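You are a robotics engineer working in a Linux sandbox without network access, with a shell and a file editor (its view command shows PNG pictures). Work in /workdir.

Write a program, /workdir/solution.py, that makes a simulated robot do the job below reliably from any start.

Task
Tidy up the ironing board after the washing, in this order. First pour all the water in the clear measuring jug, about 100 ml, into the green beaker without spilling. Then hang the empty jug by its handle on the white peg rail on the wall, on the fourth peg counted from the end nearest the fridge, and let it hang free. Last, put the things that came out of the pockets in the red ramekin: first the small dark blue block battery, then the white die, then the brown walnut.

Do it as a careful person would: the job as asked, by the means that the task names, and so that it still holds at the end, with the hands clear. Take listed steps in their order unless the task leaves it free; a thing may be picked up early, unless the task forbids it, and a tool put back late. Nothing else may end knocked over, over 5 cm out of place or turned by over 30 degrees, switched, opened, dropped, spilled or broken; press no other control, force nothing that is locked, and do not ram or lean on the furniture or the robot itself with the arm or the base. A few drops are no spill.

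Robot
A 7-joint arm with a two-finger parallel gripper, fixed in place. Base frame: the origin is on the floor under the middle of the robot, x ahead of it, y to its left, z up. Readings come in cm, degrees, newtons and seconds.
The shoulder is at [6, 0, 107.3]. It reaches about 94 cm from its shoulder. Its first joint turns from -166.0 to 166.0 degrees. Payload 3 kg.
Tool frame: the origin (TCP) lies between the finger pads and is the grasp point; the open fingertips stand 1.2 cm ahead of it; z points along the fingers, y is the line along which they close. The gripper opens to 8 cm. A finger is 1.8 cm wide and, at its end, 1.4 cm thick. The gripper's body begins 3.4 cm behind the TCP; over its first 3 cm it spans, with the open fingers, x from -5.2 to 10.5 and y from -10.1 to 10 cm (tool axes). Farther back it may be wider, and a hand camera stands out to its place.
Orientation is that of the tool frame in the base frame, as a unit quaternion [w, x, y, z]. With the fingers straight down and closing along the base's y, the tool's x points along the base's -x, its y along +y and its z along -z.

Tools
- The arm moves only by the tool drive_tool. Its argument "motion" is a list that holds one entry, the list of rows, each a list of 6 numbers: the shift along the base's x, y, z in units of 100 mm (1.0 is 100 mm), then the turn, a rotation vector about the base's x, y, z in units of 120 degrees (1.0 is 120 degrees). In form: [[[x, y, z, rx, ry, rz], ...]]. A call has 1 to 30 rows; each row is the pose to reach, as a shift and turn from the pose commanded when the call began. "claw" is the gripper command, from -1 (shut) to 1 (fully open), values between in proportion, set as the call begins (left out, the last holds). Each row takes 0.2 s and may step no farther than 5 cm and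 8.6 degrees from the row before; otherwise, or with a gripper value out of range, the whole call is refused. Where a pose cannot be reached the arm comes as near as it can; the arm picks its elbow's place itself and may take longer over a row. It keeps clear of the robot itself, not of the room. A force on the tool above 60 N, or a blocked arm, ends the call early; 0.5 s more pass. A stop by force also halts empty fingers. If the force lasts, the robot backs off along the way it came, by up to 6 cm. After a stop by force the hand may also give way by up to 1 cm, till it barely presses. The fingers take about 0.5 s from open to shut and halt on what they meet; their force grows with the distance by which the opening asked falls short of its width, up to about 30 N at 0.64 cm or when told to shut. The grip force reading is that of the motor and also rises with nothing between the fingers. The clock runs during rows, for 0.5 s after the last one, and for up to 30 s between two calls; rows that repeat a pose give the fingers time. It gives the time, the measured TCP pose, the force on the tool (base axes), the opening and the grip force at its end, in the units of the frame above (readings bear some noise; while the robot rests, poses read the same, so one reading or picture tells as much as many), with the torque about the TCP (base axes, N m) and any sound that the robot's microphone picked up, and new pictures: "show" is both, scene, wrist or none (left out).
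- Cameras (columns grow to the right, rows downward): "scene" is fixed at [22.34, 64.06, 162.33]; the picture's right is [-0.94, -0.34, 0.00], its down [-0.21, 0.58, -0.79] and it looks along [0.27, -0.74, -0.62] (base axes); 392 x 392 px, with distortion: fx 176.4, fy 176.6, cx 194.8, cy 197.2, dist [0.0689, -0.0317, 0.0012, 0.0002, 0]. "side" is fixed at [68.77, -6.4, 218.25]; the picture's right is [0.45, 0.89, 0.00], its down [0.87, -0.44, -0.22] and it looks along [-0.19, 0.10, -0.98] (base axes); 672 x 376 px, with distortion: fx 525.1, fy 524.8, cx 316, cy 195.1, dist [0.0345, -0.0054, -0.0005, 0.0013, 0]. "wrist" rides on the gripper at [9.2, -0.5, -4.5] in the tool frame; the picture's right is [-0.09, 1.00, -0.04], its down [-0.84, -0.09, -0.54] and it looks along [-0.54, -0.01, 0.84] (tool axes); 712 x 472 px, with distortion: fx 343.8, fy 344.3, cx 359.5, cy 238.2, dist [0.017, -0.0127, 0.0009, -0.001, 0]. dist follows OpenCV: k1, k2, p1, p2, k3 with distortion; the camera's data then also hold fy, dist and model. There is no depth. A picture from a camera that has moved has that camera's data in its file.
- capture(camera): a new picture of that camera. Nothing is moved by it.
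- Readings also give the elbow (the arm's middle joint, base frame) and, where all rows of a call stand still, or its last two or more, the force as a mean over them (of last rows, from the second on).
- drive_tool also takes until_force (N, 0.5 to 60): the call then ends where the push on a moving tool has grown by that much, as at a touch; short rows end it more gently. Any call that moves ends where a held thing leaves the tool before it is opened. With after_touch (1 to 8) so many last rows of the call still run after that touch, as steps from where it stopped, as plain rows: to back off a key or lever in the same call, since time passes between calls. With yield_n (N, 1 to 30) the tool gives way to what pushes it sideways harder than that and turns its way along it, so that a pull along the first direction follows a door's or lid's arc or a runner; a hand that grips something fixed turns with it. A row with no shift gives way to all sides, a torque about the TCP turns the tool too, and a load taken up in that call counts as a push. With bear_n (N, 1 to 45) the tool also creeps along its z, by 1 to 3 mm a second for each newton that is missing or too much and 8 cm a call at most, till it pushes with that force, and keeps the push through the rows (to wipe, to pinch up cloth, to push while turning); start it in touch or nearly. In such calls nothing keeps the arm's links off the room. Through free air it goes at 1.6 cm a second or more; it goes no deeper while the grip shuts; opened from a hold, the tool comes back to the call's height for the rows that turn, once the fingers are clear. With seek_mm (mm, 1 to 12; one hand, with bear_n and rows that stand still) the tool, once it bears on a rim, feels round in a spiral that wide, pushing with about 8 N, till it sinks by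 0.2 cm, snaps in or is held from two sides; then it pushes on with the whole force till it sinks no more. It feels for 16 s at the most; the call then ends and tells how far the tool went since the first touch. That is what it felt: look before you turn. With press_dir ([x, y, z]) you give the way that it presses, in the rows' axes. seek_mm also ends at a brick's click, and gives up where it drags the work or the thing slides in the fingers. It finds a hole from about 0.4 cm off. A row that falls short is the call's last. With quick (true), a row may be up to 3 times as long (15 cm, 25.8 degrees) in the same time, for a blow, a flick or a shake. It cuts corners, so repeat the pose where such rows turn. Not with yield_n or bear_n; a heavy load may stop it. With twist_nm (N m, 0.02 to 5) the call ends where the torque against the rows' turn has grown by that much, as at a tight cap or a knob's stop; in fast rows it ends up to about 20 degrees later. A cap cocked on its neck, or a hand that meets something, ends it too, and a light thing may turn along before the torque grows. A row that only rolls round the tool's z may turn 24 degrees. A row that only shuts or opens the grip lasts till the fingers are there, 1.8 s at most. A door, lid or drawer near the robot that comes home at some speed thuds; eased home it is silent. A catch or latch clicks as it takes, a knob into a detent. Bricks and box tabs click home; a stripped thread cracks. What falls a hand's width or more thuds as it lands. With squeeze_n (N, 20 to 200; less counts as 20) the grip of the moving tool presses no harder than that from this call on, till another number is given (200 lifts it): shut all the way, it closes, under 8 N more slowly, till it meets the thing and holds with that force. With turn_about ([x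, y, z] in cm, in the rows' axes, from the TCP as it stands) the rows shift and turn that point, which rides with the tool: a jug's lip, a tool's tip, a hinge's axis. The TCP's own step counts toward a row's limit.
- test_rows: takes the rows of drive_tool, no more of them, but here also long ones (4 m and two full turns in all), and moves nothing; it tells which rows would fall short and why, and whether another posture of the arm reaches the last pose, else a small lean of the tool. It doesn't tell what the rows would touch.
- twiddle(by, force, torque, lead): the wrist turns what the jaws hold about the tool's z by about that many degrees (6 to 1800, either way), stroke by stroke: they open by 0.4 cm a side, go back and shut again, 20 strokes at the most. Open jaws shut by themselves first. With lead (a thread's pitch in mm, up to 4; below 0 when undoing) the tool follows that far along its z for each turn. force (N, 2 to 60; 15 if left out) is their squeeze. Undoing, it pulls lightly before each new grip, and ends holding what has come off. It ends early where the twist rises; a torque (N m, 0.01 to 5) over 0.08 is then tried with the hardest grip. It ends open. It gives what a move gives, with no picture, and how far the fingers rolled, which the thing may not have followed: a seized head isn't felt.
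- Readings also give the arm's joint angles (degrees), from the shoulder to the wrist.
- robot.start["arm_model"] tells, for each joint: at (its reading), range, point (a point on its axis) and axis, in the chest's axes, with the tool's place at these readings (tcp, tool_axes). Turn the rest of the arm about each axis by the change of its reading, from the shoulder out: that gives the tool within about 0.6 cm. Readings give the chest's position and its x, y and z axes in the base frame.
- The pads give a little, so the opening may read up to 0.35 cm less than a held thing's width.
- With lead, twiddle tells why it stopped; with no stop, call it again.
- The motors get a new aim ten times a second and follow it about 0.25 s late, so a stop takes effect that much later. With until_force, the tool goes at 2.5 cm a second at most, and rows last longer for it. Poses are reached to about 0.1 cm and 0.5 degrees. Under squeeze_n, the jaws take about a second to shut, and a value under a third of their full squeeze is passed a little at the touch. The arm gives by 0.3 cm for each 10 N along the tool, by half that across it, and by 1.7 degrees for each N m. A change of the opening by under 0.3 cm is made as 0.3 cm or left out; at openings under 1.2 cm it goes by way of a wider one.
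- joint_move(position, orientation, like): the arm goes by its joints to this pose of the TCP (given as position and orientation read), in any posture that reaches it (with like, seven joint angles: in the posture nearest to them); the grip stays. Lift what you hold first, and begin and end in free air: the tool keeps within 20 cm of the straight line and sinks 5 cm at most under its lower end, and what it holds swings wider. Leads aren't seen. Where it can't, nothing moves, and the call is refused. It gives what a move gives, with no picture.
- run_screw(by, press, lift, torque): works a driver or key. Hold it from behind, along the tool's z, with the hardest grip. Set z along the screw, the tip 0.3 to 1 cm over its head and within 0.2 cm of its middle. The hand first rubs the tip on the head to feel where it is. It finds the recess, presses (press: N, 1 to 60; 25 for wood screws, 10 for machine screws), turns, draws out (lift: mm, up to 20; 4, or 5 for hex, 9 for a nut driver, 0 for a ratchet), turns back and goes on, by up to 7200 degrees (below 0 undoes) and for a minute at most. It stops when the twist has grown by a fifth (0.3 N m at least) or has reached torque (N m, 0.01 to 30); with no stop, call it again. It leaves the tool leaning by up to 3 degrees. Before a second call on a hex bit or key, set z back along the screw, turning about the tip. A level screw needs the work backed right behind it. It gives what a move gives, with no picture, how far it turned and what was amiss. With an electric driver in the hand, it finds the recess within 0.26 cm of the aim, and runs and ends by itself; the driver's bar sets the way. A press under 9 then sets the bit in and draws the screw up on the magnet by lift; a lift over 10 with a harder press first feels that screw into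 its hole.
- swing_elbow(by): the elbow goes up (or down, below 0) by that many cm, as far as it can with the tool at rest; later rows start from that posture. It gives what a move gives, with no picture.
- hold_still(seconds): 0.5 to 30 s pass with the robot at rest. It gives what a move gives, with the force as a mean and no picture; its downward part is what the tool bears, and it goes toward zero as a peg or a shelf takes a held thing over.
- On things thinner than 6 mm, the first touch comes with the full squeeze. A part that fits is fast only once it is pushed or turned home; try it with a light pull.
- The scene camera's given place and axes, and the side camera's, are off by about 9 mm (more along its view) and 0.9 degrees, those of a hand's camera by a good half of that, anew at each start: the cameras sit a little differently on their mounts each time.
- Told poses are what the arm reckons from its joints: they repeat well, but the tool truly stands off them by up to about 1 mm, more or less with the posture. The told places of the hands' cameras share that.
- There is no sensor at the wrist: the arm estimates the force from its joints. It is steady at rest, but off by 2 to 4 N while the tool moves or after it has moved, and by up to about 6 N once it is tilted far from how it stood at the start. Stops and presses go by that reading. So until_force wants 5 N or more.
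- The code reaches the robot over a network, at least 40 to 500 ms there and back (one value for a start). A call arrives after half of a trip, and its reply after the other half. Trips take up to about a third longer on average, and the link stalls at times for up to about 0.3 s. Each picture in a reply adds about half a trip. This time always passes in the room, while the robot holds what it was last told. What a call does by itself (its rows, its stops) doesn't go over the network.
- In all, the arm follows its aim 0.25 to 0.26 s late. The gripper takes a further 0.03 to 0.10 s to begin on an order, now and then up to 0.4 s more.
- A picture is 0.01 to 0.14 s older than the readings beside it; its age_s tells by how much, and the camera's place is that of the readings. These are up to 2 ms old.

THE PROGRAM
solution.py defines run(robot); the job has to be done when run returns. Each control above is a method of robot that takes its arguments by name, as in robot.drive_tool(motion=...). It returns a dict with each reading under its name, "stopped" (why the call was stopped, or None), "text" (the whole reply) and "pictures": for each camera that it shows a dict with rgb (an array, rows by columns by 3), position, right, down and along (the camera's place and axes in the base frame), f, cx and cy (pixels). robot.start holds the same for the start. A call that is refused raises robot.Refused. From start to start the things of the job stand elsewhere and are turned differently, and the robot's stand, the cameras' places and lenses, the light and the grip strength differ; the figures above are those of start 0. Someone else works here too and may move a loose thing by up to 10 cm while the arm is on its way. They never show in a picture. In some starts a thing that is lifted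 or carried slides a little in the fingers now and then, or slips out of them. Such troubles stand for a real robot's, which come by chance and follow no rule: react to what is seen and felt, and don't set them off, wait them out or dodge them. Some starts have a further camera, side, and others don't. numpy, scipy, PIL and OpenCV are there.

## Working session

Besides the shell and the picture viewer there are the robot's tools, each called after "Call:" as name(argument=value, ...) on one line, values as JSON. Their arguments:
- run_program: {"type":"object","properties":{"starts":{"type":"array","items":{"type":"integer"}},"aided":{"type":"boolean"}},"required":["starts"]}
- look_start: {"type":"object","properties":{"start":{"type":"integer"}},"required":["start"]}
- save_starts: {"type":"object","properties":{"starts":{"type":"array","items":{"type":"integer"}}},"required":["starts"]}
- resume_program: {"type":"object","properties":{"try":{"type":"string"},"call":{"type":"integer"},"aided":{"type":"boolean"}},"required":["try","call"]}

Start 0 reads:
t: 0.0
position: [33.22, -4.82, 151.59]
orientation: [0.0, -0.001, 1.0, 0.0]
force: [0.0, 0.0, 0.0]
moment: [0.0, 0.0, 0.0]
grip_width: 7.99
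grasp_force: 0.0
joint angles: [1.1, -20.6, -6.0, 66.7, -2.9, 133.7, -6.6]
elbow: [2.58, -0.88, 139.79]
chest position: [-0.01, -0.0, 107.31]
chest axes: [[1.0, 0.0001, 0.0], [-0.0001, 1.0, 0.0], [0.0, 0.0, 1.0]]
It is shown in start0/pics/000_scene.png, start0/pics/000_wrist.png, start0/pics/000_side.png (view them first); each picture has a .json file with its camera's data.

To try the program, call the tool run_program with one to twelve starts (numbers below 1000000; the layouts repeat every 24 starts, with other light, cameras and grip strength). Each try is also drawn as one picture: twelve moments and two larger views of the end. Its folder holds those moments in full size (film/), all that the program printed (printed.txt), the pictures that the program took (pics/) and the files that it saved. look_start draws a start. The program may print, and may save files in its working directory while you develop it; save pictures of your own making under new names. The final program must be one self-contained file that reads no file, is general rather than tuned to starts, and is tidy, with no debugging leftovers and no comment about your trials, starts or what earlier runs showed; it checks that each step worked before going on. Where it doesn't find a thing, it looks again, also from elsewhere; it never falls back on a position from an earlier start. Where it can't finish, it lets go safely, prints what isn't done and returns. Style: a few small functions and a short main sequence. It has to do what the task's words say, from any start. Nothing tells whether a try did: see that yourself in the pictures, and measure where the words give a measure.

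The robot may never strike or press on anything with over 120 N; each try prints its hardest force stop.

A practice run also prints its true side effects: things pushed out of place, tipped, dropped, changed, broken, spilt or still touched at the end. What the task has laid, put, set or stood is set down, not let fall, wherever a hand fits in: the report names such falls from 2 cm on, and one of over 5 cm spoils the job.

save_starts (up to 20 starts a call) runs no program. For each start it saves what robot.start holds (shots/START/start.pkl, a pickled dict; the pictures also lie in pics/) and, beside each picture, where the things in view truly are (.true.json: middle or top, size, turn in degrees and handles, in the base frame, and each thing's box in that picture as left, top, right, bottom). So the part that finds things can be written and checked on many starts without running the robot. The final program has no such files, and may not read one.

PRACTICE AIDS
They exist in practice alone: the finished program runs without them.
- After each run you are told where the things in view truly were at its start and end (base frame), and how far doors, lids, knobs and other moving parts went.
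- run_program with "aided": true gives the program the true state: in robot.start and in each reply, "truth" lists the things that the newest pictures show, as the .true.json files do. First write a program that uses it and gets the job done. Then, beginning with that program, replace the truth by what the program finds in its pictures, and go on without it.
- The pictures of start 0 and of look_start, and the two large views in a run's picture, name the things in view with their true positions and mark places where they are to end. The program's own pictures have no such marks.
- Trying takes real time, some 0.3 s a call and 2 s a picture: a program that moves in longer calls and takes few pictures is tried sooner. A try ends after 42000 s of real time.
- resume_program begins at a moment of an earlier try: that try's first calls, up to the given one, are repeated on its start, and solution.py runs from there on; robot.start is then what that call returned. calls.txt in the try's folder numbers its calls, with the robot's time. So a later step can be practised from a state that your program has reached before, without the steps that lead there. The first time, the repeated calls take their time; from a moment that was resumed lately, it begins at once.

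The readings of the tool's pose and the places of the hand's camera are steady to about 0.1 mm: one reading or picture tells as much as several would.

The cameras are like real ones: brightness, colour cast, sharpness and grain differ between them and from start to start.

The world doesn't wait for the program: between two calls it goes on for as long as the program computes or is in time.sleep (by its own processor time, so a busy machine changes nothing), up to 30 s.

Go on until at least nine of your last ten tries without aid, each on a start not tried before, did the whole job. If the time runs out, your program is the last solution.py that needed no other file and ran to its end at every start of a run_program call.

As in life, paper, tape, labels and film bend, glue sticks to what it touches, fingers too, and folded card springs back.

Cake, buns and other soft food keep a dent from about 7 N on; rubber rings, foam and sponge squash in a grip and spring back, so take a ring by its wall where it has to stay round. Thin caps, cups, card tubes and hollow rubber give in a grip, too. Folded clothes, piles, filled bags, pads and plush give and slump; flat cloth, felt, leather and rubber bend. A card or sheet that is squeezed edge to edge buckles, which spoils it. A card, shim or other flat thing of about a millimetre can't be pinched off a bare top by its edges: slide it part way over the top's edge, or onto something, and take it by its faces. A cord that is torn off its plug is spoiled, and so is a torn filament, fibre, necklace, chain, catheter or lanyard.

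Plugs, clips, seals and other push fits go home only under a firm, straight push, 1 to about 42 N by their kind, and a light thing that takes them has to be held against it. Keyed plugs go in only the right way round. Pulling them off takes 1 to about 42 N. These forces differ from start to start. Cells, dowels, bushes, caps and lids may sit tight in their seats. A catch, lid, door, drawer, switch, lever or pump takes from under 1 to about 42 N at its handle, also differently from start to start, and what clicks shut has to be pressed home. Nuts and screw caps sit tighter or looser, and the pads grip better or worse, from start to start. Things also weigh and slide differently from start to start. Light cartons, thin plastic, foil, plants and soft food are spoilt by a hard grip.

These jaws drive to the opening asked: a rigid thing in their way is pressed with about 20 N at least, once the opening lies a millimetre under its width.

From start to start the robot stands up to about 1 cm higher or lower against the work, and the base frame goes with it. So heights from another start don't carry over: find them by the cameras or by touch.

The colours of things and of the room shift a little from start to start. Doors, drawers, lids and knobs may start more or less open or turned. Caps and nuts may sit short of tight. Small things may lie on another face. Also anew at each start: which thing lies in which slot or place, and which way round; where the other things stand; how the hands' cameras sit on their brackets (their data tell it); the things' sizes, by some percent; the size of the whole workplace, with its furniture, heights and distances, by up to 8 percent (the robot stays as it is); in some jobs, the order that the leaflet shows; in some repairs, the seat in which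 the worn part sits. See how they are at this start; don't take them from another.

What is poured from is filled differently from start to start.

```bash
cd /workdir; ls -laR . | head -50; cat start0/pics/*.json; nproc; python3 -c "import cv2, scipy, numpy, sys; print(cv2.__version__, scipy.__version__, numpy.__version__, sys.version)"; pip list 2>/dev/null
```

```text
.:
total 16
drwxr-xr-x  4 agent agent 4096 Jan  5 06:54 .
drwxr-xr-x 22 root  root  4096 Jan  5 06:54 ..
drwxr-xr-x  2 agent agent 4096 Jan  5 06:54 pics
drwxr-xr-x  3 agent agent 4096 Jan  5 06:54 start0

./pics:
total 8
drwxr-xr-x 2 agent agent 4096 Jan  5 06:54 .
drwxr-xr-x 4 agent agent 4096 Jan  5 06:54 ..

./start0:
total 12
drwxr-xr-x 3 agent agent 4096 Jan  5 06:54 .
drwxr-xr-x 4 agent agent 4096 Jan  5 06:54 ..
drwxr-xr-x 2 agent agent 4096 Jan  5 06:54 pics

./start0/pics:
total 964
drwxr-xr-x 2 agent agent   4096 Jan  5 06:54 .
drwxr-xr-x 3 agent agent   4096 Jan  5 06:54 ..
-rw-r--r-- 1 agent agent    273 Jan  1  1970 000_scene.json
-rw-r--r-- 1 agent agent 252695 Jan  1  1970 000_scene.png
-rw-r--r-- 1 agent agent    273 Jan  1  1970 000_side.json
-rw-r--r-- 1 agent agent 295624 Jan  1  1970 000_side.png
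-rw-r--r-- 1 agent agent    270 Jan  1  1970 000_wrist.json
-rw-r--r-- 1 agent agent 410979 Jan  1  1970 000_wrist.png
{"position": [22.34, 64.06, 162.33], "right": [-0.9411, -0.3382, 0.0], "down": [-0.2084, 0.58, -0.7875], "along": [0.2663, -0.7411, -0.6163], "f": 176.4, "cx": 194.8, "cy": 197.2, "fy": 176.6, "dist": [0.0689, -0.0317, 0.0012, 0.0002, 0], "model": "radial", "age_s": 0.116}{"position": [68.77, -6.4, 218.25], "right": [0.4472, 0.8945, 0.0], "down": [0.8733, -0.4366, -0.2163], "along": [-0.1934, 0.0967, -0.9763], "f": 525.1, "cx": 316.0, "cy": 195.1, "fy": 524.8, "dist": [0.0345, -0.0054, -0.0005, 0.0013, 0], "model": "radial", "age_s": 0.122}{"position": [24.06, -5.27, 155.9], "right": [0.085, 0.9956, 0.0396], "down": [0.8374, -0.0929, 0.5386], "along": [0.5399, -0.0126, -0.8416], "f": 343.8, "cx": 359.5, "cy": 238.2, "fy": 344.3, "dist": [0.017, -0.0127, 0.0009, -0.001, 0], "model": "radial", "age_s": 0.1}2
4.12.0 1.16.1 2.3.5 3.13.15 (main, Aug  5 2026, 12:25:43) [GCC 15.3.0]
```

View /workdir/start0/pics/000_scene.png

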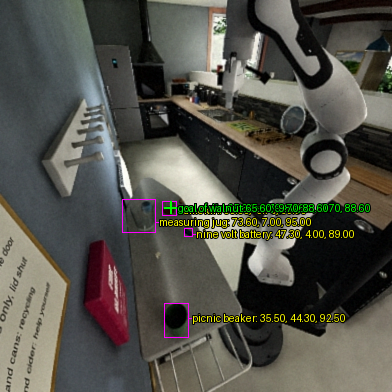

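View /workdir/start0/pics/000_wrist.png

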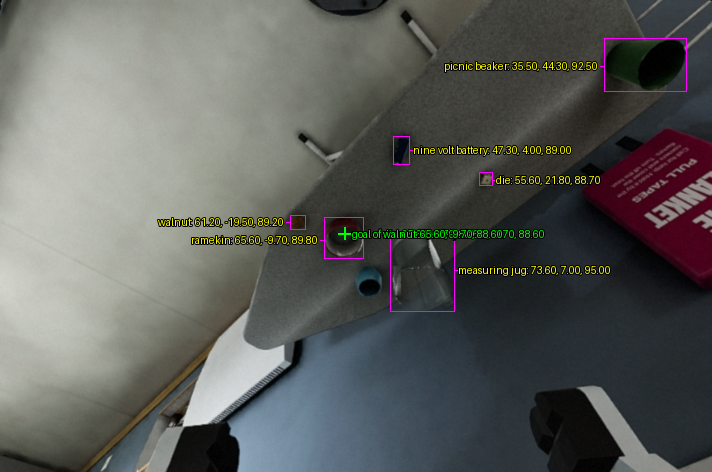

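View /workdir/start0/pics/000_side.png

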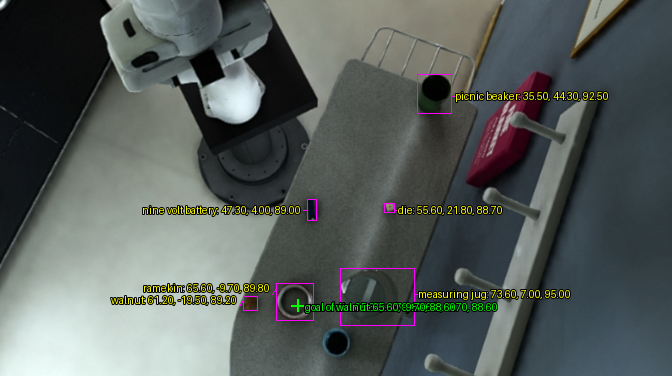

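Call:
save_starts(starts=[0,1,2,3,4,5,6,7,8,9,10,11,12,13,14,15,16,17,18,19])

```text
shots/0: start.pkl, pics/000_scene.true.json, pics/000_wrist.true.json, pics/000_side.true.json
shots/1: start.pkl, pics/000_scene.true.json, pics/000_wrist.true.json, pics/000_side.true.json
shots/2: start.pkl, pics/000_scene.true.json, pics/000_wrist.true.json, pics/000_side.true.json
shots/3: start.pkl, pics/000_scene.true.json, pics/000_wrist.true.json, pics/000_side.true.json
shots/4: start.pkl, pics/000_scene.true.json, pics/000_wrist.true.json, pics/000_side.true.json
shots/5: start.pkl, pics/000_scene.true.json, pics/000_wrist.true.json, pics/000_side.true.json
shots/6: start.pkl, pics/000_scene.true.json, pics/000_wrist.true.json, pics/000_side.true.json
shots/7: start.pkl, pics/000_scene.true.json, pics/000_wrist.true.json, pics/000_side.true.json
shots/8: start.pkl, pics/000_scene.true.json, pics/000_wrist.true.json, pics/000_side.true.json
shots/9: start.pkl, pics/000_scene.true.json, pics/000_wrist.true.json, pics/000_side.true.json
shots/10: start.pkl, pics/000_scene.true.json, pics/000_wrist.true.json, pics/000_side.true.json
shots/11: start.pkl, pics/000_scene.true.json, pics/000_wrist.true.json, pics/000_side.true.json
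shots/12: start.pkl, pics/000_scene.true.json, pics/000_wrist.true.json, pics/000_side.true.json
shots/13: start.pkl, pics/000_scene.true.json, pics/000_wrist.true.json, pics/000_side.true.json
shots/14: start.pkl, pics/000_scene.true.json, pics/000_wrist.true.json, pics/000_side.true.json
shots/15: start.pkl, pics/000_scene.true.json, pics/000_wrist.true.json, pics/000_side.true.json
shots/16: start.pkl, pics/000_scene.true.json, pics/000_wrist.true.json, pics/000_side.true.json
shots/17: start.pkl, pics/000_scene.true.json, pics/000_wrist.true.json, pics/000_side.true.json
shots/18: start.pkl, pics/000_scene.true.json, pics/000_wrist.true.json, pics/000_side.true.json
shots/19: start.pkl, pics/000_scene.true.json, pics/000_wrist.true.json, pics/000_side.true.json
```

```bash
cd /workdir; ls -R shots/0; cat shots/0/pics/000_wrist.true.json; echo; cat shots/0/pics/000_scene.true.json; python3 -c "
import pickle
s=pickle.load(open('shots/0/start.pkl','rb'))
for k,v in s.items():
    if k!='pictures': print(k,v)
for k,v in s['pictures'].items(): print(k,{a:(b if a!='rgb' else b.shape) for a,b in v.items()})
"
```

```text
shots/0:
pics
start.pkl

shots/0/pics:
000_scene.json
000_scene.png
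000_scene.true.json
000_side.json
000_side.png
000_side.true.json
000_wrist.json
000_wrist.png
000_wrist.true.json
{"time_s": 0.0, "things": [{"name": "measuring jug", "centre": [73.6, 7.0, 95.0], "size": [17.3, 12.0, 14.5], "yaw": 41.0, "tilt": 0, "foot_top_z": [87.7, 102.2], "handles": [[79.7, 12.2, 95.7]], "box": [390, 232, 454, 311]}, {"name": "picnic beaker", "centre": [35.5, 44.3, 92.5], "size": [7.0, 7.2, 9.5], "yaw": 8.0, "tilt": 0, "foot_top_z": [87.7, 97.2], "box": [604, 38, 686, 91]}, {"name": "nine volt battery", "centre": [47.3, 4.0, 89.0], "size": [4.8, 1.7, 2.6], "yaw": -20.0, "tilt": 0, "foot_top_z": [87.7, 90.3], "box": [393, 136, 409, 164]}, {"name": "ramekin", "centre": [65.6, -9.7, 89.8], "size": [8.6, 8.6, 4.2], "yaw": 5.0, "tilt": 0, "foot_top_z": [87.7, 92.0], "box": [324, 217, 363, 258]}, {"name": "die", "centre": [55.6, 21.8, 88.7], "size": [1.9, 1.9, 1.9], "yaw": 73.0, "tilt": 0, "foot_top_z": [87.7, 89.6], "box": [479, 172, 492, 185]}, {"name": "walnut", "centre": [61.2, -19.5, 89.2], "size": [3.8, 3.1, 3.0], "yaw": 111.0, "tilt": 0, "foot_top_z": [87.7, 90.7], "box": [290, 215, 305, 229]}]}
{"time_s": 0.0, "things": [{"name": "measuring jug", "centre": [73.6, 7.0, 95.0], "size": [17.3, 12.0, 14.5], "yaw": 41.0, "tilt": 0, "foot_top_z": [87.7, 102.2], "handles": [[79.7, 12.2, 95.7]], "box": [122, 199, 155, 232]}, {"name": "picnic beaker", "centre": [35.5, 44.3, 92.5], "size": [7.0, 7.2, 9.5], "yaw": 8.0, "tilt": 0, "foot_top_z": [87.7, 97.2], "box": [164, 303, 188, 337]}, {"name": "nine volt battery", "centre": [47.3, 4.0, 89.0], "size": [4.8, 1.7, 2.6], "yaw": -20.0, "tilt": 0, "foot_top_z": [87.7, 90.3], "box": [184, 228, 192, 236]}, {"name": "ramekin", "centre": [65.6, -9.7, 89.8], "size": [8.6, 8.6, 4.2], "yaw": 5.0, "tilt": 0, "foot_top_z":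 [87.7, 92.0], "box": [162, 201, 176, 215]}, {"name": "die", "centre": [55.6, 21.8, 88.7], "size": [1.9, 1.9, 1.9], "yaw": 73.0, "tilt": 0, "foot_top_z": [87.7, 89.6]}, {"name": "walnut", "centre": [61.2, -19.5, 89.2], "size": [3.8, 3.1, 3.0], "yaw": 111.0, "tilt": 0, "foot_top_z": [87.7, 90.7]}]}stopped None
text t: 0.0
position: [33.22, -4.82, 151.59]
orientation: [0.0, -0.001, 1.0, 0.0]
force: [0.0, 0.0, 0.0]
moment: [0.0, 0.0, 0.0]
grip_width: 7.99
grasp_force: 0.0
joint angles: [1.1, -20.6, -6.0, 66.7, -2.9, 133.7, -6.6]
elbow: [2.58, -0.88, 139.79]
chest position: [-0.01, -0.0, 107.31]
chest axes: [[1.0, 0.0001, 0.0], [-0.0001, 1.0, 0.0], [0.0, 0.0, 1.0]]
t 0.0
position [33.22, -4.82, 151.59]
orientation [0.0, -0.001, 1.0, 0.0]
force [0.0, 0.0, 0.0]
moment [0.0, 0.0, 0.0]
grip_width 7.99
grasp_force 0.0
joint angles [1.1, -20.6, -6.0, 66.7, -2.9, 133.7, -6.6]
elbow [2.58, -0.88, 139.79]
chest position [-0.01, -0.0, 107.31]
chest axes [[1.0, 0.0001, 0.0], [-0.0001, 1.0, 0.0], [0.0, 0.0, 1.0]]
arm_model {'at': [1.13, -20.59, -5.99, 66.73, -2.91, 133.68, -6.6], 'range': [[-164.0, 164.0], [-99.0, 99.0], [-164.0, 164.0], [6.0, 174.0], [-164.0, 164.0], [-33.0, 179.0], [-209.0, 119.0]], 'point': [[6.0, 0.0, 0.0], [6.0, 0.0, 0.0], [-5.11, -0.22, 29.58], [2.59, -0.93, 32.47], [24.46, -3.84, 64.96], [24.46, -3.84, 64.96], [33.21, -4.84, 54.27]], 'axis': [[0.0, 0.0, 1.0], [-0.0197, 0.9998, 0.0], [-0.3515, -0.0069, 0.9361], [0.0781, 0.9963, 0.0367], [0.7181, -0.0818, 0.6911], [0.1131, 0.9936, 0.0], [0.0007, 0.0, -1.0]], 'slides': [False, False, False, False, False, False, False], 'tcp': [33.22, -4.84, 44.27], 'tool_axes': [[-1.0, -0.0019, -0.0007], [-0.0019, 1.0, 0.0], [0.0007, 0.0, -1.0]]}
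scene {'position': array([ 22.34,  64.06, 162.33]), 'right': array([-0.9411, -0.3382,  0.    ]), 'down': array([-0.2084,  0.58  , -0.7875]), 'along': array([ 0.2663, -0.7411, -0.6163]), 'f': 176.4, 'cx': 194.8, 'cy': 197.2, 'fy': 176.6, 'dist': array([ 0.0689, -0.0317,  0.0012,  0.0002,  0.    ]), 'model': 'radial', 'age_s': 0.116, 'rgb': (392, 392, 3)}
wrist {'position': array([ 24.06,  -5.27, 155.9 ]), 'right': array([0.085 , 0.9956, 0.0396]), 'down': array([ 0.8374, -0.0929,  0.5386]), 'along': array([ 0.5399, -0.0126, -0.8416]), 'f': 343.8, 'cx': 359.5, 'cy': 238.2, 'fy': 344.3, 'dist': array([ 0.017 , -0.0127,  0.0009, -0.001 ,  0.    ]), 'model': 'radial', 'age_s': 0.1, 'rgb': (472, 712, 3)}
side {'position': array([ 68.77,  -6.4 , 218.25]), 'right': array([0.4472, 0.8945, 0.    ]), 'down': array([ 0.8733, -0.4366, -0.2163]), 'along': array([-0.1934,  0.0967, -0.9763]), 'f': 525.1, 'cx': 316.0, 'cy': 195.1, 'fy': 524.8, 'dist': array([ 0.0345, -0.0054, -0.0005,  0.0013,  0.    ]), 'model': 'radial', 'age_s': 0.122, 'rgb': (376, 672, 3)}
```

Call:
save_starts(starts=[20,21,22,23,24,25,26,27,28,29,30,31,32,33,34,35,36,37,38,39])

```text
shots/20: start.pkl, pics/000_scene.true.json, pics/000_wrist.true.json, pics/000_side.true.json
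shots/21: start.pkl, pics/000_scene.true.json, pics/000_wrist.true.json, pics/000_side.true.json
shots/22: start.pkl, pics/000_scene.true.json, pics/000_wrist.true.json, pics/000_side.true.json
shots/23: start.pkl, pics/000_scene.true.json, pics/000_wrist.true.json, pics/000_side.true.json
shots/24: start.pkl, pics/000_scene.true.json, pics/000_wrist.true.json, pics/000_side.true.json
shots/25: start.pkl, pics/000_scene.true.json, pics/000_wrist.true.json, pics/000_side.true.json
shots/26: start.pkl, pics/000_scene.true.json, pics/000_wrist.true.json, pics/000_side.true.json
shots/27: start.pkl, pics/000_scene.true.json, pics/000_wrist.true.json, pics/000_side.true.json
shots/28: start.pkl, pics/000_scene.true.json, pics/000_wrist.true.json, pics/000_side.true.json
shots/29: start.pkl, pics/000_scene.true.json, pics/000_wrist.true.json, pics/000_side.true.json
shots/30: start.pkl, pics/000_scene.true.json, pics/000_wrist.true.json, pics/000_side.true.json
shots/31: start.pkl, pics/000_scene.true.json, pics/000_wrist.true.json, pics/000_side.true.json
shots/32: start.pkl, pics/000_scene.true.json, pics/000_wrist.true.json, pics/000_side.true.json
shots/33: start.pkl, pics/000_scene.true.json, pics/000_wrist.true.json, pics/000_side.true.json
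shots/34: start.pkl, pics/000_scene.true.json, pics/000_wrist.true.json, pics/000_side.true.json
shots/35: start.pkl, pics/000_scene.true.json, pics/000_wrist.true.json, pics/000_side.true.json
shots/36: start.pkl, pics/000_scene.true.json, pics/000_wrist.true.json, pics/000_side.true.json
shots/37: start.pkl, pics/000_scene.true.json, pics/000_wrist.true.json, pics/000_side.true.json
shots/38: start.pkl, pics/000_scene.true.json, pics/000_wrist.true.json, pics/000_side.true.json
shots/39: start.pkl, pics/000_scene.true.json, pics/000_wrist.true.json, pics/000_side.true.json
```

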